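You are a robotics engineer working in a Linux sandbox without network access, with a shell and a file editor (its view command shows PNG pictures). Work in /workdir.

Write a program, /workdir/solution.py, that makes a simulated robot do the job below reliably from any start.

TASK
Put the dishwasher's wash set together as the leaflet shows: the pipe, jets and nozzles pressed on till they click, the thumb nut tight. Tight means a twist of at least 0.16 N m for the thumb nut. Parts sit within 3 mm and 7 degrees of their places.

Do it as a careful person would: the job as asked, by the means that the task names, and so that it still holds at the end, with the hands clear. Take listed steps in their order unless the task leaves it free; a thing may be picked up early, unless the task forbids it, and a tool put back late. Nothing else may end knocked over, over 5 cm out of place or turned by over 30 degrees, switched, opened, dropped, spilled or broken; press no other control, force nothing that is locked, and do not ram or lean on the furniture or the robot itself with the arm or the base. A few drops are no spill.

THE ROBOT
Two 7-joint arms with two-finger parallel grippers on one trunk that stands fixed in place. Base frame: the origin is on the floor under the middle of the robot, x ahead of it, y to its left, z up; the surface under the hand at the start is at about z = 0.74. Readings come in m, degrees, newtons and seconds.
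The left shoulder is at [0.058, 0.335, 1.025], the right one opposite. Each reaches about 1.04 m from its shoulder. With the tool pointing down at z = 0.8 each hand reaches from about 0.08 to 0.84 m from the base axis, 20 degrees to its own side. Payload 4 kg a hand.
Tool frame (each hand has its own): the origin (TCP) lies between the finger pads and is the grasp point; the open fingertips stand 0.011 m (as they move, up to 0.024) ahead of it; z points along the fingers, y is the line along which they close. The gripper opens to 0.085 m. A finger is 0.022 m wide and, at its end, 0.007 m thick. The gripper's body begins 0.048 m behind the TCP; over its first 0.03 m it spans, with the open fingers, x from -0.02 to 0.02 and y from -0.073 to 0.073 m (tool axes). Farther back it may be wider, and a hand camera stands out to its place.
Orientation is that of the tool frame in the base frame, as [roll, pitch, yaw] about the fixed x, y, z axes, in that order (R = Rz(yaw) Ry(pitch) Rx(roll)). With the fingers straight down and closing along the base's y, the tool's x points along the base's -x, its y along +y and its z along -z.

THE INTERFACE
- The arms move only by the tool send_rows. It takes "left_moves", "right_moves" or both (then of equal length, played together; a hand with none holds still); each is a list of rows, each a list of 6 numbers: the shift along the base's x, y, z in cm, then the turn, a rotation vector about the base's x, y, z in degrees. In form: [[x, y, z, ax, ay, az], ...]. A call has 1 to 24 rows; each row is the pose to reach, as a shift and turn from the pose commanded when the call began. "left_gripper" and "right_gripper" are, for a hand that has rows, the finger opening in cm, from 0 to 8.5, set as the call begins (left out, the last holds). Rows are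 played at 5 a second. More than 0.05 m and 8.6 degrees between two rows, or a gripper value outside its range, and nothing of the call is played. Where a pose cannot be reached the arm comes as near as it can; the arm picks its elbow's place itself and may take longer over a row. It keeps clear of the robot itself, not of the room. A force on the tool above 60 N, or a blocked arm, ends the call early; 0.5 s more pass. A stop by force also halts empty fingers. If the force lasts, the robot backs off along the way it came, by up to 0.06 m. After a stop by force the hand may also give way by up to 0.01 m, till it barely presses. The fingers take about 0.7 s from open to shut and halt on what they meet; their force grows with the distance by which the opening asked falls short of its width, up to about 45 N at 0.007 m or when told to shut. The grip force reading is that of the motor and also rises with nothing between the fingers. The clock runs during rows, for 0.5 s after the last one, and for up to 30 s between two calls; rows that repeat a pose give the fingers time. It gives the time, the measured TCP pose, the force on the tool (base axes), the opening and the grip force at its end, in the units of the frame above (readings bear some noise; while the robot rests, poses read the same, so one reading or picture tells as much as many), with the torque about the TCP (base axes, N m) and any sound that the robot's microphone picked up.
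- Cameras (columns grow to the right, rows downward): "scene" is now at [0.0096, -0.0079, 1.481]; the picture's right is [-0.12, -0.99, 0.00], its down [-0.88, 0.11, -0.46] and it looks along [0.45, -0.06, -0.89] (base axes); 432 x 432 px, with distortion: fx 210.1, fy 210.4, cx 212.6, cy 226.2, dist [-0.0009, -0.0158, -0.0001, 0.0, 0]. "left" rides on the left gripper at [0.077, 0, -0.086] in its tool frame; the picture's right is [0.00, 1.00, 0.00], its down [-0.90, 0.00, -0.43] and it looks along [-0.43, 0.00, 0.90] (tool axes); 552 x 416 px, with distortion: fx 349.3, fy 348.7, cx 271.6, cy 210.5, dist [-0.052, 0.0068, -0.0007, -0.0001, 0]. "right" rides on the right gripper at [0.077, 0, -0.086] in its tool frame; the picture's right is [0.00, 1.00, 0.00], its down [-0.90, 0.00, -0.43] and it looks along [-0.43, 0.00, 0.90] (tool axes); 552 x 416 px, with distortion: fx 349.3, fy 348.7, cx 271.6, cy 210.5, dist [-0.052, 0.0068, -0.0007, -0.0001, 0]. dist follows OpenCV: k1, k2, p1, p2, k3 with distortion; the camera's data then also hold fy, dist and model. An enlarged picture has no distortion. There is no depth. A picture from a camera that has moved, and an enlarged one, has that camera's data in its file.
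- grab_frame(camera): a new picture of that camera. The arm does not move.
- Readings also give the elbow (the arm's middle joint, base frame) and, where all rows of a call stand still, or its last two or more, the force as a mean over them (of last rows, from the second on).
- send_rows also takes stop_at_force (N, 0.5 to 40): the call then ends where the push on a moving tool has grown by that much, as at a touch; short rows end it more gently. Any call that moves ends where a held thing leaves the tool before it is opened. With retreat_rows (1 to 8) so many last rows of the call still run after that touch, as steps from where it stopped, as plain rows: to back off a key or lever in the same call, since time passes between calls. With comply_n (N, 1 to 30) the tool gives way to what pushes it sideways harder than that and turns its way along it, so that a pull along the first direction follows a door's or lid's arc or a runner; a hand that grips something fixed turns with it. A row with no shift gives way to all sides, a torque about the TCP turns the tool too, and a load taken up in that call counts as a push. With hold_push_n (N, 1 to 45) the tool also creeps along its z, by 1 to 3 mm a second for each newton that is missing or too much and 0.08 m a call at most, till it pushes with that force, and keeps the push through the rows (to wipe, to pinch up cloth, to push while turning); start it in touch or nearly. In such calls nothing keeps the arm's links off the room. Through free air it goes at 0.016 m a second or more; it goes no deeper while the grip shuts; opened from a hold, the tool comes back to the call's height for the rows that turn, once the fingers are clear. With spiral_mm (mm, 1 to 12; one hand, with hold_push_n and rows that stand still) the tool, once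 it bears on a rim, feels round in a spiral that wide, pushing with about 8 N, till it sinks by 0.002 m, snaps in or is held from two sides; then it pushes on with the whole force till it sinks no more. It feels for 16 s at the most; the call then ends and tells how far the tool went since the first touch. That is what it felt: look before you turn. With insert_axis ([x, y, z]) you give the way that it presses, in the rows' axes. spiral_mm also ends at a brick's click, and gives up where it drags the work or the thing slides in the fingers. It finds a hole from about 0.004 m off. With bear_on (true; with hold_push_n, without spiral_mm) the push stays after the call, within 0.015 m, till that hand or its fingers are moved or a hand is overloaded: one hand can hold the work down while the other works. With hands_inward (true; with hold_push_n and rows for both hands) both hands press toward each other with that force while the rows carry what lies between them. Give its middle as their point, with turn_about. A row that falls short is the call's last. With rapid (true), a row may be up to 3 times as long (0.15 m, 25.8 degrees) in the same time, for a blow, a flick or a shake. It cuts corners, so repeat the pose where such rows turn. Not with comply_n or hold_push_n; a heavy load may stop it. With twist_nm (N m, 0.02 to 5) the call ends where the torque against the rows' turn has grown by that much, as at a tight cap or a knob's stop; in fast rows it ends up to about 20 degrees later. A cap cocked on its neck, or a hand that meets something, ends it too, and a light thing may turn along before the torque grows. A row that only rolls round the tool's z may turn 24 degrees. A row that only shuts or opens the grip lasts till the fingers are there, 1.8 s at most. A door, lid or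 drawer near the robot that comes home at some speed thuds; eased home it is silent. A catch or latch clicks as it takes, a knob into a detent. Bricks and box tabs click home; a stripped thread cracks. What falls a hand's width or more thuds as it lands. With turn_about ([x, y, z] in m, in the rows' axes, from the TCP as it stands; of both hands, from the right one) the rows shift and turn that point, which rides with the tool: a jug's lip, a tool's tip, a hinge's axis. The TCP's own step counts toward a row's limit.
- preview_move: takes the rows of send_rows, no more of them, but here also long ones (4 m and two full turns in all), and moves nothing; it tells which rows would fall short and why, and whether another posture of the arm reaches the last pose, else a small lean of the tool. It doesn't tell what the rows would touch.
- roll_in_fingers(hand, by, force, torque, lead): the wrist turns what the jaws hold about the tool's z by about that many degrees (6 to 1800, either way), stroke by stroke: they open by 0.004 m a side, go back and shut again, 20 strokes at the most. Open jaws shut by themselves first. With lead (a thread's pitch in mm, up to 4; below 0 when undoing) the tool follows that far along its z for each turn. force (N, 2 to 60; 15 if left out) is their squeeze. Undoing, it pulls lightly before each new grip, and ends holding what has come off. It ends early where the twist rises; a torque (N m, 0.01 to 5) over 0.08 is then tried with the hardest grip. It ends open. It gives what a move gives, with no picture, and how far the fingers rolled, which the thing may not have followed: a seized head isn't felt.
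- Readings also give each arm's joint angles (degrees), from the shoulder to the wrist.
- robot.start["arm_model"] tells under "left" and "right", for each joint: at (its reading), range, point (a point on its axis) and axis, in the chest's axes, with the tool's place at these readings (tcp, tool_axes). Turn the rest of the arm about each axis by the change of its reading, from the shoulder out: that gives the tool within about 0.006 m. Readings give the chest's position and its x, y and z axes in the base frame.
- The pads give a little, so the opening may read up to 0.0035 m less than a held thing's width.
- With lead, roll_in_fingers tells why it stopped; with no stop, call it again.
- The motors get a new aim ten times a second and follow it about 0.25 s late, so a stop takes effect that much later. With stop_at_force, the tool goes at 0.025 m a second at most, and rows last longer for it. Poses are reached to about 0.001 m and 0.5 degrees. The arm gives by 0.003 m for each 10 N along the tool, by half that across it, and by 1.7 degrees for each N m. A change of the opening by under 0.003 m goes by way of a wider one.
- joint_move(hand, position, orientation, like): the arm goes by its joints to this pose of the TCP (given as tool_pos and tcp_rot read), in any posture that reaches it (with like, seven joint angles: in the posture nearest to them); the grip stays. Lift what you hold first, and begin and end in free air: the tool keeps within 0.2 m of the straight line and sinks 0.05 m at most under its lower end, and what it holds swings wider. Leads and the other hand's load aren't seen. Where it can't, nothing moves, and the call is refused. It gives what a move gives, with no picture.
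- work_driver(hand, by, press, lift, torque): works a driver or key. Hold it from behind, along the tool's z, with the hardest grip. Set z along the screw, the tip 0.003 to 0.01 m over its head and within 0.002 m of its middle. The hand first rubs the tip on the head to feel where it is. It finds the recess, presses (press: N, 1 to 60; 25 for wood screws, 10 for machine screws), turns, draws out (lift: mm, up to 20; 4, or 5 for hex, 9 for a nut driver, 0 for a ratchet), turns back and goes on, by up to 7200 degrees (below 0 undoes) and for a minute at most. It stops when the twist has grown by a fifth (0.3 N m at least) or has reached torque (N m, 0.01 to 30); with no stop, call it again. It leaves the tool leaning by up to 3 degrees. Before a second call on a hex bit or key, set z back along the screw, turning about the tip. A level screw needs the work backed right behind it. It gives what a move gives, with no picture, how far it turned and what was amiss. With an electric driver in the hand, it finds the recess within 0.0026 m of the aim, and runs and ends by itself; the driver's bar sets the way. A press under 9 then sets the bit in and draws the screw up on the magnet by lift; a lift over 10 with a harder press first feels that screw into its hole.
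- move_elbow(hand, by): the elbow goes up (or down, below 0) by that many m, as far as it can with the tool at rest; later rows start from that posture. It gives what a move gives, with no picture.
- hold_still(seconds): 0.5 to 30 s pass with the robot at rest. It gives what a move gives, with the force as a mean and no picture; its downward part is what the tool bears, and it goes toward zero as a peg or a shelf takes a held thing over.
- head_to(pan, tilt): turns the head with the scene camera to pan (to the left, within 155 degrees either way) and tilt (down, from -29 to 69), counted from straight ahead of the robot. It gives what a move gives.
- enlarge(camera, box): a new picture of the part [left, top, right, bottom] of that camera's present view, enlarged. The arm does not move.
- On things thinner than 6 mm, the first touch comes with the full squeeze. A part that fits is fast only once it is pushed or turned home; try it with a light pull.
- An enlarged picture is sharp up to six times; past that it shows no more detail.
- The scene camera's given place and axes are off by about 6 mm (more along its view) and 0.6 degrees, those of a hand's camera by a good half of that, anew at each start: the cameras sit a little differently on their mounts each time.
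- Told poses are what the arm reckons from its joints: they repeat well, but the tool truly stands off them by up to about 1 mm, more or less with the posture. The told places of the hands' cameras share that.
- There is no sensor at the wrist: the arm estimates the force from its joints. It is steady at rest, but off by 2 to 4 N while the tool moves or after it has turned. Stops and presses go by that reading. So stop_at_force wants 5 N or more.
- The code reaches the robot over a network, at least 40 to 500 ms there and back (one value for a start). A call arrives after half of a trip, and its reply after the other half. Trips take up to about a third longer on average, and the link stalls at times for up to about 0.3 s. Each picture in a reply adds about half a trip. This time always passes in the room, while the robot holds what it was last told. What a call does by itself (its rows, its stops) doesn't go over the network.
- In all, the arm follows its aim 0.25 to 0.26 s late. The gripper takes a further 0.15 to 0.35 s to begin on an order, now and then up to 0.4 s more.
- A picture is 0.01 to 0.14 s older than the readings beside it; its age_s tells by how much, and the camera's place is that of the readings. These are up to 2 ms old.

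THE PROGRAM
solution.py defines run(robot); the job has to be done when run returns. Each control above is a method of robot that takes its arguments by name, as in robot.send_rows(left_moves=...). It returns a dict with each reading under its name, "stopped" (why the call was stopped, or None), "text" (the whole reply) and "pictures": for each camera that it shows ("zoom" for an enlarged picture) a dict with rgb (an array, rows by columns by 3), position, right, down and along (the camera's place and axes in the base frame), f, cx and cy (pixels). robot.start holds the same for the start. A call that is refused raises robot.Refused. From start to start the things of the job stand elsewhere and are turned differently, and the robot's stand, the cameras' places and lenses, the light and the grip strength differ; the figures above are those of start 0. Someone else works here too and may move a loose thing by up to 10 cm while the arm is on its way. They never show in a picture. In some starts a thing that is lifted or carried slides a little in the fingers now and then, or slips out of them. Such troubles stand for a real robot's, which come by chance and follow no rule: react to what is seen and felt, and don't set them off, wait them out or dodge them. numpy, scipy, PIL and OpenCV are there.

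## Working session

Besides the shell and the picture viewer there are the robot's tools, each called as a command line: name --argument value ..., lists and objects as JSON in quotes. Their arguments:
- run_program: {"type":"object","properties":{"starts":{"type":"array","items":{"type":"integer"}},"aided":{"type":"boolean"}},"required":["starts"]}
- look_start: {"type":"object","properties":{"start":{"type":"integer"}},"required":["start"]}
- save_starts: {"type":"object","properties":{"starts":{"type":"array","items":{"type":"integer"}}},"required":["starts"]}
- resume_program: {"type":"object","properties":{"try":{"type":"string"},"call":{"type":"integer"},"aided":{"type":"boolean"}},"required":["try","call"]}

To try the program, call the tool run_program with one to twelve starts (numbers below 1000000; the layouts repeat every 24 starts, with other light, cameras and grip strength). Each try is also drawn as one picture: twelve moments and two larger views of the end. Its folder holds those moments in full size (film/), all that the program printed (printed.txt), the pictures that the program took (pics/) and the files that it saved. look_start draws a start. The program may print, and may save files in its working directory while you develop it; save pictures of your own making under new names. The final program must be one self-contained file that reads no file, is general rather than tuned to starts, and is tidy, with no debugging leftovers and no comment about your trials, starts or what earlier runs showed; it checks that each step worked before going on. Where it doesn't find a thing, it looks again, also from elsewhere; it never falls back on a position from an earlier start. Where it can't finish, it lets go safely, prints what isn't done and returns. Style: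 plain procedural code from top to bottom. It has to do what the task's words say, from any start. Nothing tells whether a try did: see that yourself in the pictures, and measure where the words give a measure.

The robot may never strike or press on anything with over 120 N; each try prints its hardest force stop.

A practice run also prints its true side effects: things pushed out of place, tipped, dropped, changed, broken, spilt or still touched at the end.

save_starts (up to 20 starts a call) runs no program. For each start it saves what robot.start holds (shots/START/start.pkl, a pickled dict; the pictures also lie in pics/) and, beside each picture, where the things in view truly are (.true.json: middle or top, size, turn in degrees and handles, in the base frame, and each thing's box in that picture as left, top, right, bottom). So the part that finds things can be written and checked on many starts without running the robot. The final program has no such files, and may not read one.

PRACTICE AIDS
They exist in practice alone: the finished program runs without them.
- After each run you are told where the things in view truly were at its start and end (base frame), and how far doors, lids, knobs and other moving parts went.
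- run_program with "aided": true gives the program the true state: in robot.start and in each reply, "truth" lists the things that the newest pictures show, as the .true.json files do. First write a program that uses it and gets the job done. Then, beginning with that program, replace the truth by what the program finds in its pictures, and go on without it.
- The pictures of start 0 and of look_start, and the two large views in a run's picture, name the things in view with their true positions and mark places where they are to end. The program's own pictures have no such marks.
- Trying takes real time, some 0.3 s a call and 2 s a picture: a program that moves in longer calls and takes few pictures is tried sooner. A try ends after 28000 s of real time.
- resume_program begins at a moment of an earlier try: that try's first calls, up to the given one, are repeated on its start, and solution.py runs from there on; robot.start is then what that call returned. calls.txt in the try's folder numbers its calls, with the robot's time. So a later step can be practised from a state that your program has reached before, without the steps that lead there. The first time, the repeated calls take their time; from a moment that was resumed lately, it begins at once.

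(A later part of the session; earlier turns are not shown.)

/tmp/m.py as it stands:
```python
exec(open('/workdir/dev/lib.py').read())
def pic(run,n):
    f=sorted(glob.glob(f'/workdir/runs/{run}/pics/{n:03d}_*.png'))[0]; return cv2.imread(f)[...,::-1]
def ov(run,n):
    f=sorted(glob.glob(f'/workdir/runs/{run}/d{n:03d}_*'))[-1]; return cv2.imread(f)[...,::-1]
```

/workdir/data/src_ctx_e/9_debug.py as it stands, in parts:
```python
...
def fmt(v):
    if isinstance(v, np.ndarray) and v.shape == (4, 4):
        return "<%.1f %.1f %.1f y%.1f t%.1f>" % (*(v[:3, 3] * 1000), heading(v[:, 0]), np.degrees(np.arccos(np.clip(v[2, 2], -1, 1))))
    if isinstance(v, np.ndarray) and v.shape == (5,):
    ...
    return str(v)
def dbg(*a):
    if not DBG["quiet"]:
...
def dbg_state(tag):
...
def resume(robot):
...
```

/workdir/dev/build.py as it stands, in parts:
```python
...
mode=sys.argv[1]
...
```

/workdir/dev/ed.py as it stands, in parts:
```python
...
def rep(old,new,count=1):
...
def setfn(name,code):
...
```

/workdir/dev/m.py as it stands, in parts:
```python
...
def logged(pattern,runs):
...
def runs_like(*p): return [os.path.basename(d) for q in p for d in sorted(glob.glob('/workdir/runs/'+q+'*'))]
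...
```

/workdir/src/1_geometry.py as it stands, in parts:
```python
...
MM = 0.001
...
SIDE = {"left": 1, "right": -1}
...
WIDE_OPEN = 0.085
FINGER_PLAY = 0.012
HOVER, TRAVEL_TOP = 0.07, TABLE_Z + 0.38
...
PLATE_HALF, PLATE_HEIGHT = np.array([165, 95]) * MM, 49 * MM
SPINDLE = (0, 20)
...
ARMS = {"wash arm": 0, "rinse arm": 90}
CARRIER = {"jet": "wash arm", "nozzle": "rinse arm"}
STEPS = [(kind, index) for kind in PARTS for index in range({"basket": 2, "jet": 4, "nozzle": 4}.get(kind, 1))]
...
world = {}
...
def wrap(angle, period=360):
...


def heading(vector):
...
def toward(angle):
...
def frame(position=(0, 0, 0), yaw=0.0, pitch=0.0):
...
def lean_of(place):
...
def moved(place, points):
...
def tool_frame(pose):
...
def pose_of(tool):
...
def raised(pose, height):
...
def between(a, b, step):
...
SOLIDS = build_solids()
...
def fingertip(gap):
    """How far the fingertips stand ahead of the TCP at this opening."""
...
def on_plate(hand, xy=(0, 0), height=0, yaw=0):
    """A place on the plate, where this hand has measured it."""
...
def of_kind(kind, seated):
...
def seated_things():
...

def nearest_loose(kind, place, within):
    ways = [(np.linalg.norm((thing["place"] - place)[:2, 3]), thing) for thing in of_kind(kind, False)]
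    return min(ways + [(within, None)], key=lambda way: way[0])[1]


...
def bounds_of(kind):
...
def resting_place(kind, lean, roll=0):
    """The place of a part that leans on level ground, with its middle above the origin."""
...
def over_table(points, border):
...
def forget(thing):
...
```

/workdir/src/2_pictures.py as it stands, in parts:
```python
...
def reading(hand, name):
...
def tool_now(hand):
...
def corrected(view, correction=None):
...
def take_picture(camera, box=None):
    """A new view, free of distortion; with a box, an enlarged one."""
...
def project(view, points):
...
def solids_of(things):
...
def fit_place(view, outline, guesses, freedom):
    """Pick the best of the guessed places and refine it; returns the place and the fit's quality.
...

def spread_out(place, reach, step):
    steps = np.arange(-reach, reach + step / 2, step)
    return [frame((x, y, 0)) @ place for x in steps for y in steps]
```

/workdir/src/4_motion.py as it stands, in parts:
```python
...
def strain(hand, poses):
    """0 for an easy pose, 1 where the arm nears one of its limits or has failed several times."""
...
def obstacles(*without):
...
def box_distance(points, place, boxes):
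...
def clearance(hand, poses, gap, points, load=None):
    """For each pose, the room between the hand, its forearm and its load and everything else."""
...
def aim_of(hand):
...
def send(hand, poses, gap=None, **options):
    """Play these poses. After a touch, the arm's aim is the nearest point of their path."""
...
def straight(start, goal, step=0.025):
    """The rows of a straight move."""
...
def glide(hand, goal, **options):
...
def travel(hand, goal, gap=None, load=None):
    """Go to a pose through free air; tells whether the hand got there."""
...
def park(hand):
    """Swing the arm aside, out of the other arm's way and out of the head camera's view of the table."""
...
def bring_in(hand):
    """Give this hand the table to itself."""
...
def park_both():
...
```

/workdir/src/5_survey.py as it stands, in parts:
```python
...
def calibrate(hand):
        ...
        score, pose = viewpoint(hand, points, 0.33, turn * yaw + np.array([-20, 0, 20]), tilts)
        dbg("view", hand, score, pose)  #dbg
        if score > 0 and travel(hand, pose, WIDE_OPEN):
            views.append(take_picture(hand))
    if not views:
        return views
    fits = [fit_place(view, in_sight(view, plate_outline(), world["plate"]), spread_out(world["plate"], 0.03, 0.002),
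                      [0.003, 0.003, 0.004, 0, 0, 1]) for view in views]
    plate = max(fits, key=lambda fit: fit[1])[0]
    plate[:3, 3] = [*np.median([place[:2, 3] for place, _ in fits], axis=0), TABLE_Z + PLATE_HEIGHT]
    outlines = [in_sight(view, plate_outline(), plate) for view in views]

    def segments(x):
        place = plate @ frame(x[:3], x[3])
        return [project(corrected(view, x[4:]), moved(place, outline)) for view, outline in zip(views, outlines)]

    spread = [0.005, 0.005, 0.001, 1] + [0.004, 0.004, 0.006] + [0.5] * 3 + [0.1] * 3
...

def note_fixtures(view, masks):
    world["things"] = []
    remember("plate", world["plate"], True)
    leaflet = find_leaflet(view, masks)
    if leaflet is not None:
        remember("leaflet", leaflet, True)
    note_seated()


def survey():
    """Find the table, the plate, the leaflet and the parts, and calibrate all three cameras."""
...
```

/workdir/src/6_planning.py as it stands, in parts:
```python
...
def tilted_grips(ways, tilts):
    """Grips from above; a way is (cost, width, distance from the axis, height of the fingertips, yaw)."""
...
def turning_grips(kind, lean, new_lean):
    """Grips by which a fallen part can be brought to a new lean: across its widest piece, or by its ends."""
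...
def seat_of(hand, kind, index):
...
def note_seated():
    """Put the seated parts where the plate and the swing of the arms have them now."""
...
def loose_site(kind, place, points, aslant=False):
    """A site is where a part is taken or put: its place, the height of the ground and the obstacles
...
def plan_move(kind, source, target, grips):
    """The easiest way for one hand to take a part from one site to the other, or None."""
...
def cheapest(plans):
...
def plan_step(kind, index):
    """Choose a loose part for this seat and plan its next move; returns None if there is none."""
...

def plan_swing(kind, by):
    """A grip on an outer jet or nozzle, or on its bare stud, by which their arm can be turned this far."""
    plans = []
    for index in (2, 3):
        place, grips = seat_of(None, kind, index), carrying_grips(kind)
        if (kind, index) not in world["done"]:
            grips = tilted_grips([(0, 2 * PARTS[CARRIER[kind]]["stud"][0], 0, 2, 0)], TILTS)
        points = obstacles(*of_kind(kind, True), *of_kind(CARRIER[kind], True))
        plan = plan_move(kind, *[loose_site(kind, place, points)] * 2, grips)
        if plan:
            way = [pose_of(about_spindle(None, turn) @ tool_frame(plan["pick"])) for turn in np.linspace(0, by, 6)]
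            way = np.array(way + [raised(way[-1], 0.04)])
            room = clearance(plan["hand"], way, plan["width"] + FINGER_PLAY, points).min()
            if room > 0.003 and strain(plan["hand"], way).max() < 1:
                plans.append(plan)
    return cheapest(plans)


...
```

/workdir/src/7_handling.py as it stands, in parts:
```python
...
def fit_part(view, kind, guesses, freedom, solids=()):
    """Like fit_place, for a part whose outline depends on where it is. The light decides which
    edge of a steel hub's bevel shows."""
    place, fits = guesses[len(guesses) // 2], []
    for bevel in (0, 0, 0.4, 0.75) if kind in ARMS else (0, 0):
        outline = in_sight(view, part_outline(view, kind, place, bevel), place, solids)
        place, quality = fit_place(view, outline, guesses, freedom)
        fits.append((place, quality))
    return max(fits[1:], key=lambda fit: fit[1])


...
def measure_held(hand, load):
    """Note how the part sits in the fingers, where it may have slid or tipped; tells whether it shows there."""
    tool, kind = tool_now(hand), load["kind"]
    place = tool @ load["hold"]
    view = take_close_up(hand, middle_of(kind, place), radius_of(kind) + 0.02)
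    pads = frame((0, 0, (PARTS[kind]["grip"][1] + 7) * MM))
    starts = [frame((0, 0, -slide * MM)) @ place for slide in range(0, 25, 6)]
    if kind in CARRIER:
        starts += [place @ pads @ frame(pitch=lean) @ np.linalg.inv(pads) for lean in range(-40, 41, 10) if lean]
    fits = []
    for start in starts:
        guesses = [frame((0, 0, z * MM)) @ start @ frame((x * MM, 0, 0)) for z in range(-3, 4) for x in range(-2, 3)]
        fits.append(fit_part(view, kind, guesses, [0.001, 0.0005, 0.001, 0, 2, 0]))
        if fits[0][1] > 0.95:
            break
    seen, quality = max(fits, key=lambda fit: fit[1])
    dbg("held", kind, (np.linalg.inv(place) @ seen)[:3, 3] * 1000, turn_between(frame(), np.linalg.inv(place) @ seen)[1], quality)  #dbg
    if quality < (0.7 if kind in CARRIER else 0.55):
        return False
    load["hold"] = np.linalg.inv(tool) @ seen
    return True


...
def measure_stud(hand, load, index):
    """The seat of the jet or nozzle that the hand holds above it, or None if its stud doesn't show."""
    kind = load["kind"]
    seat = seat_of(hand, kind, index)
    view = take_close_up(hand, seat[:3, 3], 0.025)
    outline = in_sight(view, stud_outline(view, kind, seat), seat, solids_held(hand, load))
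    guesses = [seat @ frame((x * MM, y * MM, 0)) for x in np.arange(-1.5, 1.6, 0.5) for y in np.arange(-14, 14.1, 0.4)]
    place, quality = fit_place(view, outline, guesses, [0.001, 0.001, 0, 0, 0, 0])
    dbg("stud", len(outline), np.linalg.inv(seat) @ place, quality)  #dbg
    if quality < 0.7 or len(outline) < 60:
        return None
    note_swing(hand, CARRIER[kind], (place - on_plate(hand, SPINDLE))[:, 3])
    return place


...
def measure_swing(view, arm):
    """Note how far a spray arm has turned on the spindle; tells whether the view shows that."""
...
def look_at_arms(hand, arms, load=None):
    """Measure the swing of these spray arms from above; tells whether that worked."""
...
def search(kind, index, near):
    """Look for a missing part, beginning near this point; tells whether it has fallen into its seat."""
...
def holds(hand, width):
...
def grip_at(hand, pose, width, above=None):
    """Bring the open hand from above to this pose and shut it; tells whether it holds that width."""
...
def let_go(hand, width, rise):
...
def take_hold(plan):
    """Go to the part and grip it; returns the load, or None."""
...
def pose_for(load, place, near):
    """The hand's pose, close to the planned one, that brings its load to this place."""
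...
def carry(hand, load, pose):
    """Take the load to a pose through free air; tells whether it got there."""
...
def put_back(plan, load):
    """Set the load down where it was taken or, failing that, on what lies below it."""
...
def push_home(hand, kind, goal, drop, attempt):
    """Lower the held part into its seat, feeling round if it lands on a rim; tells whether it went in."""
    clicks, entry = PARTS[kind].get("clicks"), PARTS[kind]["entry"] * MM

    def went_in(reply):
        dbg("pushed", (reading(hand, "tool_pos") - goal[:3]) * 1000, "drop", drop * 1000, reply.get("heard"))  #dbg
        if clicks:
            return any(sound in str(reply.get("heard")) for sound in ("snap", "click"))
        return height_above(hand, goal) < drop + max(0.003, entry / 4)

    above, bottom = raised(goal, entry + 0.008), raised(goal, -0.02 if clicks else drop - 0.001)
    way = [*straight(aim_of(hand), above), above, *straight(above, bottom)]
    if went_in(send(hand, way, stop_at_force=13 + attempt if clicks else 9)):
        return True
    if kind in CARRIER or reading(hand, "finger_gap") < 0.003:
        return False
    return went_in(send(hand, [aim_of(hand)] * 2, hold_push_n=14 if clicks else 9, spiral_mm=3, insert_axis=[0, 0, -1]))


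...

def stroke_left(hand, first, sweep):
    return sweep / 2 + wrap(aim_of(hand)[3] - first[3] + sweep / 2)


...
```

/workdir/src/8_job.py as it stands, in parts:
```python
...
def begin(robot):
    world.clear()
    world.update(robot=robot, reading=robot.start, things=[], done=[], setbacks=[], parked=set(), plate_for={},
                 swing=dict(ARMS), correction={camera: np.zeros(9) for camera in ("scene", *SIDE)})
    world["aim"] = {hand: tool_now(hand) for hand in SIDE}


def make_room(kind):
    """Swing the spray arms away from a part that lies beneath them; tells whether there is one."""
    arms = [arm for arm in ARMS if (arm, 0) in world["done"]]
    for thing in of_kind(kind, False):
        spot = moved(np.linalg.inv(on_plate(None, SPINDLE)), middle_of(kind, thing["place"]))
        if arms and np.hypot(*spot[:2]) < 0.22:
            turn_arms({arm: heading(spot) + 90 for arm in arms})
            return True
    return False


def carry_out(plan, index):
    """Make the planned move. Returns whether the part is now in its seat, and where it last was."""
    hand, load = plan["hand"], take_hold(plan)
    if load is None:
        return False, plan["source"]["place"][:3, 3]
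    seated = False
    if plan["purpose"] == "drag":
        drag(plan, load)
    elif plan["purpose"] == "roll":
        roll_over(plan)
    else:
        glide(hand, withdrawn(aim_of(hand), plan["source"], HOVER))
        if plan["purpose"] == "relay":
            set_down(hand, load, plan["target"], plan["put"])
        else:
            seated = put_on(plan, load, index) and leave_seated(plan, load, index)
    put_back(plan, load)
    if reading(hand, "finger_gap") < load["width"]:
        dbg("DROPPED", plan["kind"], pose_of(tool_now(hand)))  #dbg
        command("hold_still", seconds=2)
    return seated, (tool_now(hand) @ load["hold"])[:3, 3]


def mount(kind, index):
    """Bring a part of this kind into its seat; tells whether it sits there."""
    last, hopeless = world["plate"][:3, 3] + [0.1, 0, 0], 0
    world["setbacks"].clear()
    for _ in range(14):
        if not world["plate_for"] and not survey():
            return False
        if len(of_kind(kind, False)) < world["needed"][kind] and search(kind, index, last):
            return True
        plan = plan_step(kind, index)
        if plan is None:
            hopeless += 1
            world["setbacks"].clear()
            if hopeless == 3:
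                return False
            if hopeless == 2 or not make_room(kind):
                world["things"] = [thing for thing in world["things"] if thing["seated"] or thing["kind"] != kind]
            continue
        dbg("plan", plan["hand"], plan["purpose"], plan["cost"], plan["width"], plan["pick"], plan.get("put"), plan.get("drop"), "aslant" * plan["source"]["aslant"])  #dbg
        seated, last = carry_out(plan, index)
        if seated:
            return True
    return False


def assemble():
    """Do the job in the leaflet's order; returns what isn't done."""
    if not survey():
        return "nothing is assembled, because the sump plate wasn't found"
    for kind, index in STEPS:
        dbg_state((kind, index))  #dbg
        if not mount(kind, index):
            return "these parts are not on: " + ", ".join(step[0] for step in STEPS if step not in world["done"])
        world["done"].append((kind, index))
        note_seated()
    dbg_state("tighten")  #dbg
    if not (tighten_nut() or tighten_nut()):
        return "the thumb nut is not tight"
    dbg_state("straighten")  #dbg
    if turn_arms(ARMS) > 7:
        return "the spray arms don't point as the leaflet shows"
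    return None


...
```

```bash
cd /workdir && cat > /tmp/e3.py <<'E'
exec(open('/workdir/dev/ed.py').read())
rep('''    guesses = [seat @ frame((x * MM, y * MM, 0)) for x in np.arange(-1.5, 1.6, 0.5) for y in np.arange(-14, 14.1, 0.4)]
    place, quality = fit_place(view, outline, guesses, [0.001, 0.001, 0, 0, 0, 0])
''','''    patches = [spread_out(seat @ frame((0, y * MM, 0)), 0.0012, 0.0004) for y in range(-14, 15, 2)]
    place, quality = best_fit([fit_place(view, outline, guesses, [0.001, 0.001, 0, 0, 0, 0]) for guesses in patches])
''')
rep('''def spread_out(''','''def best_fit(fits):
    return max(fits, key=lambda fit: fit[1])


def spread_out(''')
rep('max(fits, key=lambda fit: fit[1])[0]','best_fit(fits)[0]')
rep('return max(fits[1:], key=lambda fit: fit[1])','return best_fit(fits[1:])')
rep('seen, quality = max(fits, key=lambda fit: fit[1])','seen, quality = best_fit(fits)')
rep('raised(goal, -0.02 if clicks else drop - 0.001)','raised(goal, -0.032 if clicks else drop - 0.001)')
E
python /tmp/e3.py; cat > dev/x_map.py <<'E'
def run(robot):
    resume(robot)
    world["aim"] = {hand: tool_now(hand) for hand in SIDE}
    kind = "nozzle"; load = None
    for index, turn in [(2, 0), (3, 0), (3, 90)]:
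        for out, tan in [(o, 0) for o in (0.9, 0, 1.8, -0.9, 2.7, 0.45, 1.35, -0.45, 2.25)] + [(0.9, t) for t in (-0.7, 0.7, -1.4, 1.4, -2.1, 2.1)]:
            for _ in range(4):
                if load is None or load["key"] != (index, turn):
                    if load: put_back(plan, load)
                    plan = plan_step(kind, index); hand = plan["hand"]; load = take_hold(plan)
                    if load is None: continue
                    load["key"] = index, turn
                    glide(hand, raised(aim_of(hand), HOVER))
                    plan["put"] = min([plan["put"] + [0, 0, 0, s * turn, 0] for s in (-1, 1)], key=lambda p: strain(hand, p))
                rise = plan["target"]["rise"]
                hover = raised(pose_for(load, seat_of(hand, kind, index), plan["put"]), rise)
                hover[:3] -= toward(hover[3]) * (0.002 + rise * np.tan(np.radians(max(0, hover[4]))))
                if not (carry(hand, load, hover) and measure_held(hand, load)) or lean_of(tool_frame(plan["put"]) @ load["hold"]) > 5:
                    if not holds(hand, load["width"]): return print("lost")
                    put_back(plan, load); load = None; continue
                before = world["swing"]["rinse arm"]
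                seat = measure_stud(hand, load, index)
                if seat is None:
                    look_at_arms(hand, [CARRIER[kind]], load); print("   swung %.1f" % (world["swing"]["rinse arm"] - before)); continue
                if abs(world["swing"]["rinse arm"] - before) > 1.5: print("   swung %.1f" % (world["swing"]["rinse arm"] - before))
                s = (-1, 1)[index % 2]
                goal = pose_for(load, seat @ frame((s * out * MM, s * tan * MM, 0)), hover)
                above = raised(goal, 0.015)
                r = send(hand, [*straight(aim_of(hand), above), above, *straight(above, raised(goal, -0.006))], stop_at_force=9)
                e = (tool_now(hand)[:3, 3] - goal[:3]) @ seat[:3, :3] * [s, s, 1] * 1000
                print(index, "cam %d" % wrap(goal[3] - heading(s * seat[:, 0])), "out", out, "tan", tan, "e", e.round(1), "Fz", reading(hand, "wrist_force")[2], r.get("heard"))
                if r.get("heard"): return
                glide(hand, raised(aim_of(hand), hover[2] - aim_of(hand)[2]))
                break
E
python dev/build.py dev dev/x_map.py state=runs/044_start113/state207.pkl
```

```text
2382 lines
```

resume_program --try "044_start113" --call 207

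```text
start 113: the program ran to its end; ended at 878 s after 314 calls; force stops 0; side effects: lv nozzle3 is still touched; picture: runs/046_start113/film.png
truly, at the start (base frame, m): sump plate middle [0.434, 0.417, 0.844], turned -24.0 degrees; filter basket middle [0.281, 0.733, 0.768], turned 73.0 degrees; filter basket middle [0.454, 0.114, 0.768], turned 144.0 degrees; bearing ring middle [0.516, 0.816, 0.745], turned 139.0 degrees; wash arm middle [0.382, 0.63, 0.752], turned 0.0 degrees; spacer middle [0.616, 0.695, 0.752], turned 40.0 degrees; rinse arm middle [0.454, 0.203, 0.75], turned 7.0 degrees; overflow pipe middle [0.328, 0.084, 0.771], turned -174.0 degrees; wash jet middle [0.526, 0.71, 0.748], turned -161.0 degrees; wash jet middle [0.624, 0.637, 0.748], turned -72.0 degrees; wash jet middle [0.346, 0.871, 0.748], turned -88.0 degrees; wash jet middle [0.414, 0.725, 0.748], turned 141.0 degrees; rinse nozzle middle [0.431, 0.026, 0.748], turned -119.0 degrees; rinse nozzle middle [0.28, 0.19, 0.748], turned 94.0 degrees; rinse nozzle middle [0.285, 0.133, 0.748], turned -81.0 degrees; rinse nozzle middle [0.471, -0.03, 0.748], turned 79.0 degrees
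truly, at the end (base frame, m): sump plate middle [0.434, 0.417, 0.844], turned -24.0 degrees; filter basket middle [0.316, 0.426, 0.782], turned -25.0 degrees; filter basket middle [0.517, 0.336, 0.782], turned 155.0 degrees; wash arm middle [0.442, 0.434, 0.88], turned -24.0 degrees; rinse arm middle [0.442, 0.435, 0.926], turned 54.0 degrees; overflow pipe middle [0.41, 0.364, 0.821], turned -124.0 degrees; wash jet middle [0.328, 0.486, 0.893], turned -170.0 degrees; wash jet middle [0.501, 0.408, 0.893], turned -81.0 degrees; wash jet middle [0.556, 0.383, 0.893], turned -142.0 degrees; wash jet middle [0.382, 0.461, 0.893], turned 118.0 degrees; rinse nozzle middle [0.419, 0.024, 0.747], turned -87.0 degrees; rinse nozzle middle [0.408, 0.388, 0.94], turned -174.0 degrees; rinse nozzle middle [0.476, 0.482, 0.94], turned -17.0 degrees; rinse nozzle middle [0.508, 0.526, 0.97], turned 63.0 degrees; thumb nut middle [0.341, -0.021, 0.748], turned 71.0 degrees; leaflet middle [0.756, 0.58, 0.873], turned -88.0 degrees
tan 0 e [-1.   0.1 -4. ] Fz 7.0 None
2 cam 169 out -0.9 tan 0 e [0.5 0.2 0.7] Fz 3.2 None
   swung -3.2
2 cam 169 out 2.7 tan 0 e [-1.6  0.3 -2. ] Fz 2.6 None
2 cam -165 out 0.45 tan 0 e [ 0.3  0.5 -3.9] Fz 4.9 None
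2 cam -164 out 1.35 tan 0 e [-0.8  0.6 -3.5] Fz 5.0 None
2 cam -164 out -0.45 tan 0 e [ 0.2  0.6 -2.7] Fz 5.1 None
2 cam -164 out 2.25 tan 0 e [-1.4  0.8 -4. ] Fz 6.7 None
2 cam -164 out 0.9 tan -0.7 e [-1.4  0.7 -2.3] Fz 4.1 None
2 cam -164 out 0.9 tan 0.7 e [-0.2  0.4 -4.1] Fz 6.1 None
2 cam -164 out 0.9 tan -1.4 e [-0.3  0.  -3.6] Fz 6.9 None
2 cam -164 out 0.9 tan 1.4 e [-0.4  0.5 -3.7] Fz 5.8 None
2 cam -163 out 0.9 tan -2.1 e [-0.3  0.5 -2.2] Fz 3.2 None
2 cam -165 out 0.9 tan 2.1 e [-0.4  0.4 -3.6] Fz 6.8 None
3 cam 15 out 0.9 tan 0 e [ 0.  -1.  -2.5] Fz 5.1 None
3 cam 14 out 0 tan 0 e [ 0.9 -0.3 -3.6] Fz 5.4 None
3 cam 13 out 1.8 tan 0 e [-0.2 -1.2 -2.1] Fz 6.8 None
3 cam 13 out -0.9 tan 0 e [ 1.  -0.4 -4.3] Fz 3.6 None
3 cam 12 out 2.7 tan 0 e [-0.6 -1.  -3.2] Fz 6.8 None
3 cam 12 out 0.45 tan 0 e [-1.2 -0.4 -5.3] Fz 2.4 None
3 cam 12 out 1.35 tan 0 e [-0.4 -0.7 -4.8] Fz 1.9 None
3 cam -15 out -0.45 tan 0 e [ 0.1 -1.  -1.9] Fz 7.6 None
   swung -2.1
3 cam -15 out 2.25 tan 0 e [-1.1 -0.6 -3.5] Fz 6.5 None
3 cam -13 out 0.9 tan -0.7 e [-0.7 -0.8 -3.8] Fz 2.3 None
3 cam -13 out 0.9 tan 0.7 e [-0. -1. -2.] Fz 5.3 None
   swung 3.6
3 cam -12 out 0.9 tan -1.4 e [ 0.5 -0.9 -3.6] Fz 5.4 None
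3 cam -15 out 0.9 tan 1.4 e [-0.2 -0.8 -3.2] Fz 5.5 None
3 cam -15 out 0.9 tan -2.1 e [ 0.  -0.9 -3.8] Fz 7.6 None
3 cam -15 out 0.9 tan 2.1 e [-0.3 -0.9 -3.2] Fz 6.8 None
3 cam -105 out 0.9 tan 0 e [ 0.3 -1.4  0.1] Fz 2.8 None
   swung 4.1
3 cam -106 out 0 tan 0 e [ 0.7 -0.2 -3. ] Fz 5.7 None
3 cam -110 out 1.8 tan 0 e [-1.1 -0.4 -1.9] Fz 3.8 None
3 cam -110 out -0.9 tan 0 e [ 1.  -0.2 -3.7] Fz 6.9 None
3 cam -111 out 2.7 tan 0 e [ 0.1 -1.  -0.2] Fz 5.0 None
3 cam -111 out 0.45 tan 0 e [ 0.2 -0.4 -1.8] Fz 4.6 None
3 cam -111 out 1.35 tan 0 e [-1.2 -0.2 -2.7] Fz 7.3 None
3 cam -111 out -0.45 tan 0 e [-0.2 -1.  -1.4] Fz 8.4 None
   swung 3.3
3 cam -111 out 2.25 tan 0 e [-1.1 -0.4 -3.1] Fz 6.9 None
3 cam -114 out 0.9 tan -0.7 e [-0.1  0.2 -6.1] Fz 2.0 None
   swung -12.3
3 cam -102 out 0.9 tan 0.7 e [-0.2  0.  -0.7] Fz 2.6 None
3 cam -102 out 0.9 tan -1.4 e [-0.3 -0.5 -3.8] Fz 7.0 None
3 cam -101 out 0.9 tan 1.4 e [-0.7 -0.4 -3.7] Fz 7.3 None
3 cam -101 out 0.9 tan -2.1 e [-0.7  0.3 -3.9] Fz 6.4 None
3 cam -102 out 0.9 tan 2.1 e [-0.8 -0.5 -3.6] Fz 6.8 None
```

```bash
cd /workdir && cat > dev/x_lift.py <<'E'
def run(robot):
    resume(robot)
    world["aim"] = {hand: tool_now(hand) for hand in SIDE}
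    hand = "left"
    def tell(tag): print(tag, fmt(pose_of(tool_now(hand))), "gap", reading(hand, "finger_gap"), reading(hand, "finger_force"), "F", reading(hand, "wrist_force"), "T", reading(hand, "torque"), world["reading"].get("heard"), world["reading"].get("stopped"))
    def snap():
        p = project(corrected(take_picture("scene")), tool_now(hand)[:3, 3] - [0, 0, .1]); take_picture("scene", [*(p - 55), *(p + 55)])
    (_, width, grip), = tilted_grips([(0, 8, 0, 146.5, 0)], (0,))
    pose = min([pose_of(on_plate(hand, SPINDLE, 0, yaw) @ grip) for yaw in (0, 180)], key=lambda p: strain(hand, p))
    print(strain(hand, pose), travel(hand, raised(pose, 0.05), width + FINGER_PLAY))
    print(grip_at(hand, pose, width)); tell("grip")
    for z in (0.01, 0.025, 0.05):
        send(hand, straight(aim_of(hand), raised(pose, z), 0.004)); tell("lift")
    snap(); take_picture(hand)
    there = pose + [*(on_plate(hand)[:3, 0] * -0.33), 0, 0]
    send(hand, straight(aim_of(hand), raised(there, 0.05), 0.015)); tell("moved")
    snap(); take_picture(hand)
    send(hand, straight(aim_of(hand), there, 0.004)); tell("down")
    let_go(hand, width, 0.06); snap(); take_picture(hand)
    park(hand)
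E
python dev/build.py dev dev/x_lift.py state=runs/044_start113/state207.pkl
```

```text
2368 lines
```

resume_program --try "044_start113" --call 207

```text
start 113: the program ran to its end; ended at 434 s after 22 calls; force stops 0; side effects: none; picture: runs/047_start113/film.png
truly, at the start (base frame, m): sump plate middle [0.434, 0.417, 0.844], turned -24.0 degrees; filter basket middle [0.281, 0.733, 0.768], turned 73.0 degrees; filter basket middle [0.454, 0.114, 0.768], turned 144.0 degrees; bearing ring middle [0.516, 0.816, 0.745], turned 139.0 degrees; wash arm middle [0.382, 0.63, 0.752], turned 0.0 degrees; spacer middle [0.616, 0.695, 0.752], turned 40.0 degrees; rinse arm middle [0.454, 0.203, 0.75], turned 7.0 degrees; overflow pipe middle [0.328, 0.084, 0.771], turned -174.0 degrees; wash jet middle [0.526, 0.71, 0.748], turned -161.0 degrees; wash jet middle [0.624, 0.637, 0.748], turned -72.0 degrees; wash jet middle [0.346, 0.871, 0.748], turned -88.0 degrees; wash jet middle [0.414, 0.725, 0.748], turned 141.0 degrees; rinse nozzle middle [0.431, 0.026, 0.748], turned -119.0 degrees; rinse nozzle middle [0.28, 0.19, 0.748], turned 94.0 degrees; rinse nozzle middle [0.285, 0.133, 0.748], turned -81.0 degrees; rinse nozzle middle [0.471, -0.03, 0.748], turned 79.0 degrees
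truly, at the end (base frame, m): sump plate middle [0.433, 0.417, 0.844], turned -24.0 degrees; filter basket middle [0.316, 0.426, 0.782], turned -25.0 degrees; filter basket middle [0.517, 0.337, 0.782], turned 156.0 degrees; wash arm middle [0.442, 0.436, 0.88], turned -24.0 degrees; rinse arm middle [0.442, 0.435, 0.926], turned 65.0 degrees; overflow pipe middle [0.41, 0.364, 0.821], turned -123.0 degrees; wash jet middle [0.327, 0.486, 0.893], turned -170.0 degrees; wash jet middle [0.501, 0.41, 0.893], turned -80.0 degrees; wash jet middle [0.556, 0.386, 0.893], turned -141.0 degrees; wash jet middle [0.382, 0.462, 0.893], turned 118.0 degrees; thumb nut middle [0.341, -0.021, 0.748], turned 71.0 degrees; screw block middle [0.41, -0.805, 0.757], turned -90.0 degrees; drip cup middle [0.31, -0.92, 0.754], turned -90.0 degrees; cradle middle [0.46, -0.903, 0.762], turned -90.0 degrees
0.0 True
True
grip [442.5 434.3 960.0 y-24 t0] gap 0.0076 34.3 F [1.  1.7 0.1] T [-0.17  0.11  0.11] None None
lift [442.6 434.2 960.5 y-24 t0] gap 0.0076 34.1 F [  5.3   2.2 -20.4] T [-0.1  -0.11  0.04] None None
lift [443.6 433.6 987.2 y-24 t1] gap 0.0 26.9 F [ 1.6  0.4 -0.5] T [-0.01  0.16  0.03] None stopped in row 4 (left hand): the held thing left the tool; the commanded pose is now the measured one
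lift [443.6 433.7 1012.3 y-24 t1] gap 0.0 27.9 F [ 1.4 -0.2 -1.1] T [ 0.05  0.17 -0.05] None None
moved [142.2 569.6 1011.6 y-24 t1] gap 0.0 27.3 F [ 3.  -0.7 -0.3] T [0.22 0.4  0.02] None None
down [142.8 570.1 961.5 y-24 t1] gap 0.0 27.4 F [0.1 0.4 1.5] T [0.08 0.02 0.04] None None
```

```bash
cd /workdir && cat > /tmp/e4.py <<'E'
exec(open('/workdir/dev/ed.py').read())
rep('''def plan_swing(''','''def riders():
    """The plate and what is seated on it."""
    return [thing for thing in seated_things() if thing["kind"] != "leaflet"]


def plan_push(plate, direction, way):
    """The hand and the poses with which its open fingers push the plate on from this place, or None."""
    edge = plate @ frame(yaw=direction) @ frame((-PLATE_HALF[direction // 90 % 2], 0, -0.004))
    riding = moved(plate @ np.linalg.inv(world["plate"]), np.vstack(solids_of(riders())))
    riding, standing = riding[riding[:, 2] > plate[2, 3] + 0.005], obstacles(*riders())
    stations, plans = [(-0.025, 0, HOVER), (-0.025, 0, 0), *between((0, 0, 0), (way + 0.005, 0, 0), 0.03)], []
    for hand, tilt in product(SIDE, (20, 28, 36, 44, -20, -28, -38)):
        touch = tool_frame([0, 0, 0, 180 * (tilt < 0), tilt])
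        touch = touch @ frame((-0.011 * np.sign(tilt), 0, 0.008 - fingertip(WIDE_OPEN)))
        poses = np.array([pose_of(edge @ frame(station) @ touch) for station in stations])
        effort = strain(hand, poses).max()
        if effort < 0.9 and clearance(hand, poses[:3], WIDE_OPEN, riding).min() > 0.008:
            if clearance(hand, poses, WIDE_OPEN, standing).min() > 0.003:
                plans.append(dict(cost=effort + abs(tilt) / 100, hand=hand, poses=poses))
    return cheapest(plans)


def plate_shifts():
    """How far the plate can be pushed aside and back, as (direction, way); what bares most of the table comes first."""
    plate, standing, shifts = world["plate"], obstacles(*riders()), []
    for direction in (0, 90, 180, 270):
        enough, way, rooms = 2 * PLATE_HALF[direction // 90 % 2] + 0.05, 0, []
        for further in np.arange(0, enough + 0.01, 0.02):
            shift = frame(plate[:3, :3] @ toward(direction) * further)
            rooms.append(min(box_distance(standing, shift @ thing["place"], bounds_of(thing["kind"]))
                             for thing in riders()))
            if rooms[-1] < min(rooms[0], 0.008) or not over_table(moved(shift @ plate, SOLIDS["plate"][0]), 0).all():
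                break
            if plan_push(plate, direction, further) and plan_push(shift @ plate, direction + 180, further):
                way = further
        shifts += [(way / enough, direction, way)] if way else []
    return [shift[1:] for shift in sorted(shifts, reverse=True)]


def plan_swing(''')
rep('''def stroke_left(''','''def push_plate(direction, way):
    """Push the plate over the table by one of its edges, and survey it anew."""
    plan = plan_push(world["plate"], direction, way)
    dbg("PUSH", direction, way, plan and plan["hand"], plan and plan["poses"][2])  #dbg
    if plan is None:
        return
    hand, (above, before, touching, *_, last) = plan["hand"], plan["poses"]
    bring_in(hand)
    if travel(hand, above, WIDE_OPEN):
        if not glide(hand, before, stop_at_force=10)["stopped"]:
            glide(hand, last, stop_at_force=40)
            glide(hand, aim_of(hand) + before - touching)
        glide(hand, raised(aim_of(hand), HOVER))
        survey()


def put_plate_back():
    """Undo the push that set the plate aside, if there was one."""
    for tolerance in (0.015, 0.025, 0.04, 0.04):
        offset = 0 if world["home"] is None else (np.linalg.inv(world["plate"]) @ world["home"])[:2, 3]
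        if np.linalg.norm(offset) < tolerance:
            world["home"] = None
            return
        push_plate(90 * round(heading(offset) / 90), np.abs(offset).max())


def stroke_left(''')
rep('''plate_for={},
                 swing=dict(ARMS),''','''plate_for={},
                 home=None, swing=dict(ARMS),''')
rep('''def carry_out(''','''def remedies(kind):
    """Try one thing after another for a part that can't be found or gripped; each yields where to look for it next."""
    near = world["plate"][:3, 3]
    if make_room(kind):
        yield near
    for thing in of_kind(kind, False):
        forget(thing)
        yield thing["place"][:3, 3]
    for direction, way in plate_shifts():
        world["home"] = world["plate"]
        push_plate(direction, way)
        yield near
        if make_room(kind):
            yield near
        put_plate_back()
        if world["home"] is not None:
            break
    yield near


def carry_out(''')
setfn('mount','''
def mount(kind, index):
    """Bring a part of this kind into its seat; tells whether it sits there."""
    last, untried = world["plate"][:3, 3] + [0.1, 0, 0], remedies(kind)
    world["setbacks"].clear()
    for _ in range(24):
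        if not world["plate_for"] and not survey():
            return False
        if len(of_kind(kind, False)) < world["needed"][kind] and search(kind, index, last):
            return True
        plan = plan_step(kind, index)
        if plan is None:
            world["setbacks"].clear()
            last = next(untried, None)
            if last is None:
                return False
            continue
        dbg("plan", plan["hand"], plan["purpose"], plan["cost"], plan["width"], plan["pick"], plan.get("put"), plan.get("drop"), "aslant" * plan["source"]["aslant"])  #dbg
        seated, last = carry_out(plan, index)
        if seated:
            return True
    return False
''')
rep('''        if not mount(kind, index):
            return "these parts are not on: " + ", ".join(step[0] for step in STEPS if step not in world["done"])
        world["done"].append((kind, index))
        note_seated()
''','''        if mount(kind, index):
            world["done"].append((kind, index))
            note_seated()
        put_plate_back()
        if (kind, index) not in world["done"]:
            return "these parts are not on: " + ", ".join(step[0] for step in STEPS if step not in world["done"])
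''')
rep('''        return "the spray arms don't point as the leaflet shows"
    return None''','''        return "the spray arms don't point as the leaflet shows"
    return None if world["home"] is None else "the sump plate is not back where it stood"''')
rep('''            note_fixtures(view, masks)
            for view in [view, *views]:''','''            note_fixtures(view, masks)
            for arm in mounted_arms():
                for close_view in reversed(views):
                    if measure_swing(close_view, arm):
                        break
            for view in [view, *views]:''')
rep('''    arms = [arm for arm in ARMS if (arm, 0) in world["done"]]
''','''    arms = mounted_arms()
''')
rep('''def nearest_loose(''','''def mounted_arms():
    return [arm for arm in ARMS if (arm, 0) in world["done"]]


def nearest_loose(''')
E
python /tmp/e4.py; cat > /tmp/t.py <<'E'
exec(open('/workdir/dev/m.py').read())
for r in runs_like('025','044','045'):
    out=[]
    for want in [('ring',0),('jet',3),('nozzle',3)]:
        n=[n for _,n,l in logged(re.escape('===== '+str(want)),[r])][0]
        world.clear();world.update(pickle.load(open(f'runs/{r}/state{n:03d}.pkl','rb')));world['setbacks']=[]
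        if isinstance(world['table'],tuple): world['table']=world['table'][0]
        for t in of_kind(want[0],False): forget(t)
        t=time.time();out.append(' '.join('%d:%d'%(d,round(w*100)) for d,w in plate_shifts()).ljust(26))
    print(r[9:].rjust(3),fmt(np.linalg.inv(world['table'])@world['plate'])[:-6].ljust(28),*out,round(time.time()-t,1))
E
python /tmp/t.py
```

```text
 72 <-158.9 -12.9 49.4 y-89.9    0:16 180:4                 180:38 0:16                180:38 0:20                5.5
 73 <-99.3 53.4 49.7 y165.2      90:16 270:2                90:16 270:8                                           2.7
 74 <-200.3 -14.8 48.8 y-87.3    0:8 180:4                  180:38 0:8                 180:38 0:20                5.1
 75 <-12.2 -28.9 49.8 y-87.6     180:2 0:2                  180:28 0:2                 180:28 0:24                4.7
 76 <-199.4 -16.7 48.5 y-89.7    270:6 90:4 180:2           180:18 270:6 90:4          180:18 0:6                 2.5
 77 <-203.7 -2.7 50.2 y80.2      270:4 90:4 180:4 0:4       0:14 270:4 90:4 180:4      180:30 0:14                4.8
 78 <-161.4 -22.5 50.4 y-89.1    180:4 0:2                  180:38 0:2                 180:38 0:30                6.8
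 79 <-214.1 -11.8 48.9 y-90.1    0:28 270:6 180:4           0:22 180:16 270:6          0:22 180:16                4.6
 80 <-172.2 8.7 51.0 y-89.7      180:14 0:2                 180:14 0:2                 180:30 0:16                5.6
 81 <-193.2 -0.3 50.9 y-90.0     0:8 180:2                  180:10 0:8                 180:38 0:38                7.6
 82 <-191.3 14.5 49.5 y94.2      90:8 180:8 270:2 0:2       90:8 180:8 270:2           180:38                     3.3
 83 <-131.9 44.6 48.0 y159.3     90:16 270:2                90:16 270:2                                           1.4
108 <-76.5 13.6 49.9 y-82.4      180:8 0:4                  180:8 0:4                  180:36 0:12                4.0
109 <-165.9 13.3 49.4 y-90.0     180:6 0:2                  180:36 0:2                 180:36 0:20                4.1
110 <-160.0 -68.9 49.9 y93.0     0:10 180:8                 0:16 180:8                 0:38 180:10                3.9
111 <-162.6 -44.4 49.1 y-93.1    180:6 0:6                  180:38 0:6                 180:38 0:38                4.8
112 <-212.9 13.2 49.8 y-93.1     270:6 90:4 180:6 0:6       180:18 270:6 90:4 0:6      180:18 0:8                 2.1
113 <-137.2 -3.0 49.0 y-24.1     270:4 90:4                 90:8 270:4                                            1.0
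114 <-145.6 -40.9 49.8 y-87.6    180:10 0:4                 180:36 0:4                 180:36 0:4                 2.8
115 <-167.8 36.4 48.1 y-96.3     180:20 0:12                180:28 0:12                0:38 180:28                3.8
116 <-108.7 90.8 49.8 y-89.8     0:12 180:6                 0:12 180:6                 0:30 180:24                3.2
117 <-194.7 -10.6 49.2 y-96.3    180:4 0:2                  180:18 0:2                 0:38 180:18                3.4
118 <-186.6 55.5 48.6 y-176.4    90:10 270:6                270:24 90:10                                          2.0
119 <-237.5 1.0 49.4 y-92.9      180:6 0:2                  180:26 0:2                 180:38 0:16                3.3
```

```bash
cd /workdir && cat > dev/x_under.py <<'E'
def finish():
    for kind, index in [s for s in STEPS if s not in world["done"]][:COUNT]:
        dbg_state((kind, index))
        if mount(kind, index):
            world["done"].append((kind, index)); note_seated()
        put_plate_back()
        print(kind, index, (kind, index) in world["done"], world["home"] is None, fmt(world["plate"]))
def run(robot):
    resume(robot)
    world["aim"] = {hand: tool_now(hand) for hand in SIDE}
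    kind, index = [s for s in STEPS if s not in world["done"]][0]
    thing = of_kind(kind, False)[0]; points = obstacles(thing)
    spot = on_plate(None, SPOT, -49)[:3, 3]
    plan = cheapest([plan_move(kind, loose_site(kind, thing["place"], points), loose_site(kind, frame(spot, yaw) @ resting_place(kind, 90), points), turning_grips(kind, 0, 90)) for yaw in range(0, 360, 45)])
    carry_out(dict(plan, thing=thing, purpose="relay"), index)
    for t in of_kind(kind, False): forget(t)
    push_plate(*COVER)
    print("home", fmt(world["plate"]))
    for t in of_kind(kind, False): forget(t)
    global search_views
    full = search_views
    def once(near):
        global search_views
        search_views = full
        yield from islice(full(near), 4)
    search_views = once
    finish()
    park_both(); dbg_state("end")
E
echo 'SPOT=(205,10); COVER=(0,0.16); COUNT=1' > /tmp/p.py; grep "=====" runs/044_start109/log.txt | tail -6 | head -2; n=$(grep "===== ('nozzle', 3)" runs/044_start109/log.txt | cut -d' ' -f1); python dev/build.py dev dev/x_under.py /tmp/p.py state=runs/044_start109/state$n.pkl
```

```text
230 458 ===== ('nozzle', 2)
244 481 ===== ('nozzle', 3)
2471 lines
```

```bash
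cd /workdir && tail -c 200 solution.py | head -c 100; echo; grep -n "^SPOT" solution.py; ls runs | tail -2
```

```text
AAAAAAAAAAAAAAAAAAAAAAAAAAAAAAAAAAAAAAAAAAAAAAAAAAAAAAAAAAAAAAAAAAAAAAAAAAAAAAAAAAAAAAAAAAAAAAAAAAAA
2468:SPOT=(205,10); COVER=(0,0.16); COUNT=1
046_start113
047_start113
```

resume_program --try "044_start109" --call 244

```text
start 109: the program ran to its end; ended at 949 s after 207 calls; force stops 0; side effects: none; picture: runs/048_start109/film.png
truly, at the start (base frame, m): sump plate middle [0.54, -0.04, 0.844], turned -90.0 degrees; filter basket middle [0.691, -0.051, 0.768], turned 107.0 degrees; filter basket middle [0.764, -0.211, 0.768], turned -23.0 degrees; bearing ring middle [0.54, 0.38, 0.745], turned 17.0 degrees; wash arm middle [0.522, 0.227, 0.752], turned 12.0 degrees; spacer middle [0.396, 0.096, 0.752], turned -144.0 degrees; rinse arm middle [0.57, -0.26, 0.75], turned -2.0 degrees; overflow pipe middle [0.492, -0.512, 0.771], turned 36.0 degrees; wash jet middle [0.479, 0.328, 0.748], turned -97.0 degrees; wash jet middle [0.653, 0.345, 0.748], turned 24.0 degrees; wash jet middle [0.58, 0.445, 0.748], turned 80.0 degrees; wash jet middle [0.816, 0.044, 0.748], turned -86.0 degrees; rinse nozzle middle [0.674, -0.129, 0.748], turned 154.0 degrees; rinse nozzle middle [0.563, -0.37, 0.748], turned 46.0 degrees; rinse nozzle middle [0.414, -0.414, 0.748], turned -174.0 degrees; thumb nut middle [0.468, -0.428, 0.748], turned -23.0 degrees
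truly, at the end (base frame, m): sump plate middle [0.537, -0.176, 0.844], turned -88.0 degrees; filter basket middle [0.494, -0.067, 0.782], turned -88.0 degrees; filter basket middle [0.499, -0.286, 0.782], turned 92.0 degrees; wash arm middle [0.557, -0.175, 0.88], turned -89.0 degrees; spacer middle [0.556, -0.175, 0.904], turned -174.0 degrees; rinse arm middle [0.557, -0.175, 0.926], turned 178.0 degrees; overflow pipe middle [0.479, -0.177, 0.821], turned 112.0 degrees; wash jet middle [0.558, -0.24, 0.893], turned -80.0 degrees; wash jet middle [0.555, -0.05, 0.893], turned -6.0 degrees; wash jet middle [0.559, -0.3, 0.893], turned 53.0 degrees; wash jet middle [0.555, -0.11, 0.893], turned -131.0 degrees; rinse nozzle middle [0.499, -0.173, 0.939], turned 169.0 degrees; rinse nozzle middle [0.615, -0.177, 0.939], turned 75.0 degrees; rinse nozzle middle [0.444, -0.172, 0.939], turned -132.0 degrees; rinse nozzle middle [0.669, -0.178, 0.939], turned 81.0 degrees; thumb nut middle [0.468, -0.428, 0.748], turned -23.0 degrees
home <543.3 -186.4 789.6 y-88.3 t0.0>
nozzle 3 True True <537.2 -175.1 791.4 y-88.3 t0.0>
```

```bash
cd /workdir && python dev/events.py 048; wc -l src/*.py; awk 'length>120 && !/#dbg$/ {print FILENAME": "FNR}' src/[1-8]*.py; python dev/build.py dev && head -c 600 solution.py
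```

```text
start109 noz3:search noz3:unseen@53 noz3:unseen@57 noz3:unseen@61 noz3:insp.99 noz3:relayx2 noz3:insp.78 noz3:relay
   308 src/1_geometry.py
   304 src/2_pictures.py
   366 src/3_finding.py
   257 src/4_motion.py
   118 src/5_survey.py
   376 src/6_planning.py
   532 src/7_handling.py
   113 src/8_job.py
    62 src/9_debug.py
  2436 total
2438 lines
"""Put the dishwasher's wash set together with a two-armed robot.

The head camera surveys the table. Each hand camera is calibrated on the sump plate and then
measures every part before it is gripped, while it is held and after it has been seated.

Lengths are in metres and angles in degrees; only the drawings of the things are in millimetres.
A hand's pose is [x, y, z, yaw, tilt]: yaw is the direction of its camera side, and a positive tilt
swings the fingers toward that side. A thing's place is a 4 x 4 frame at the middle of its
underside; the plate's frame is at the middle of its top, with
```

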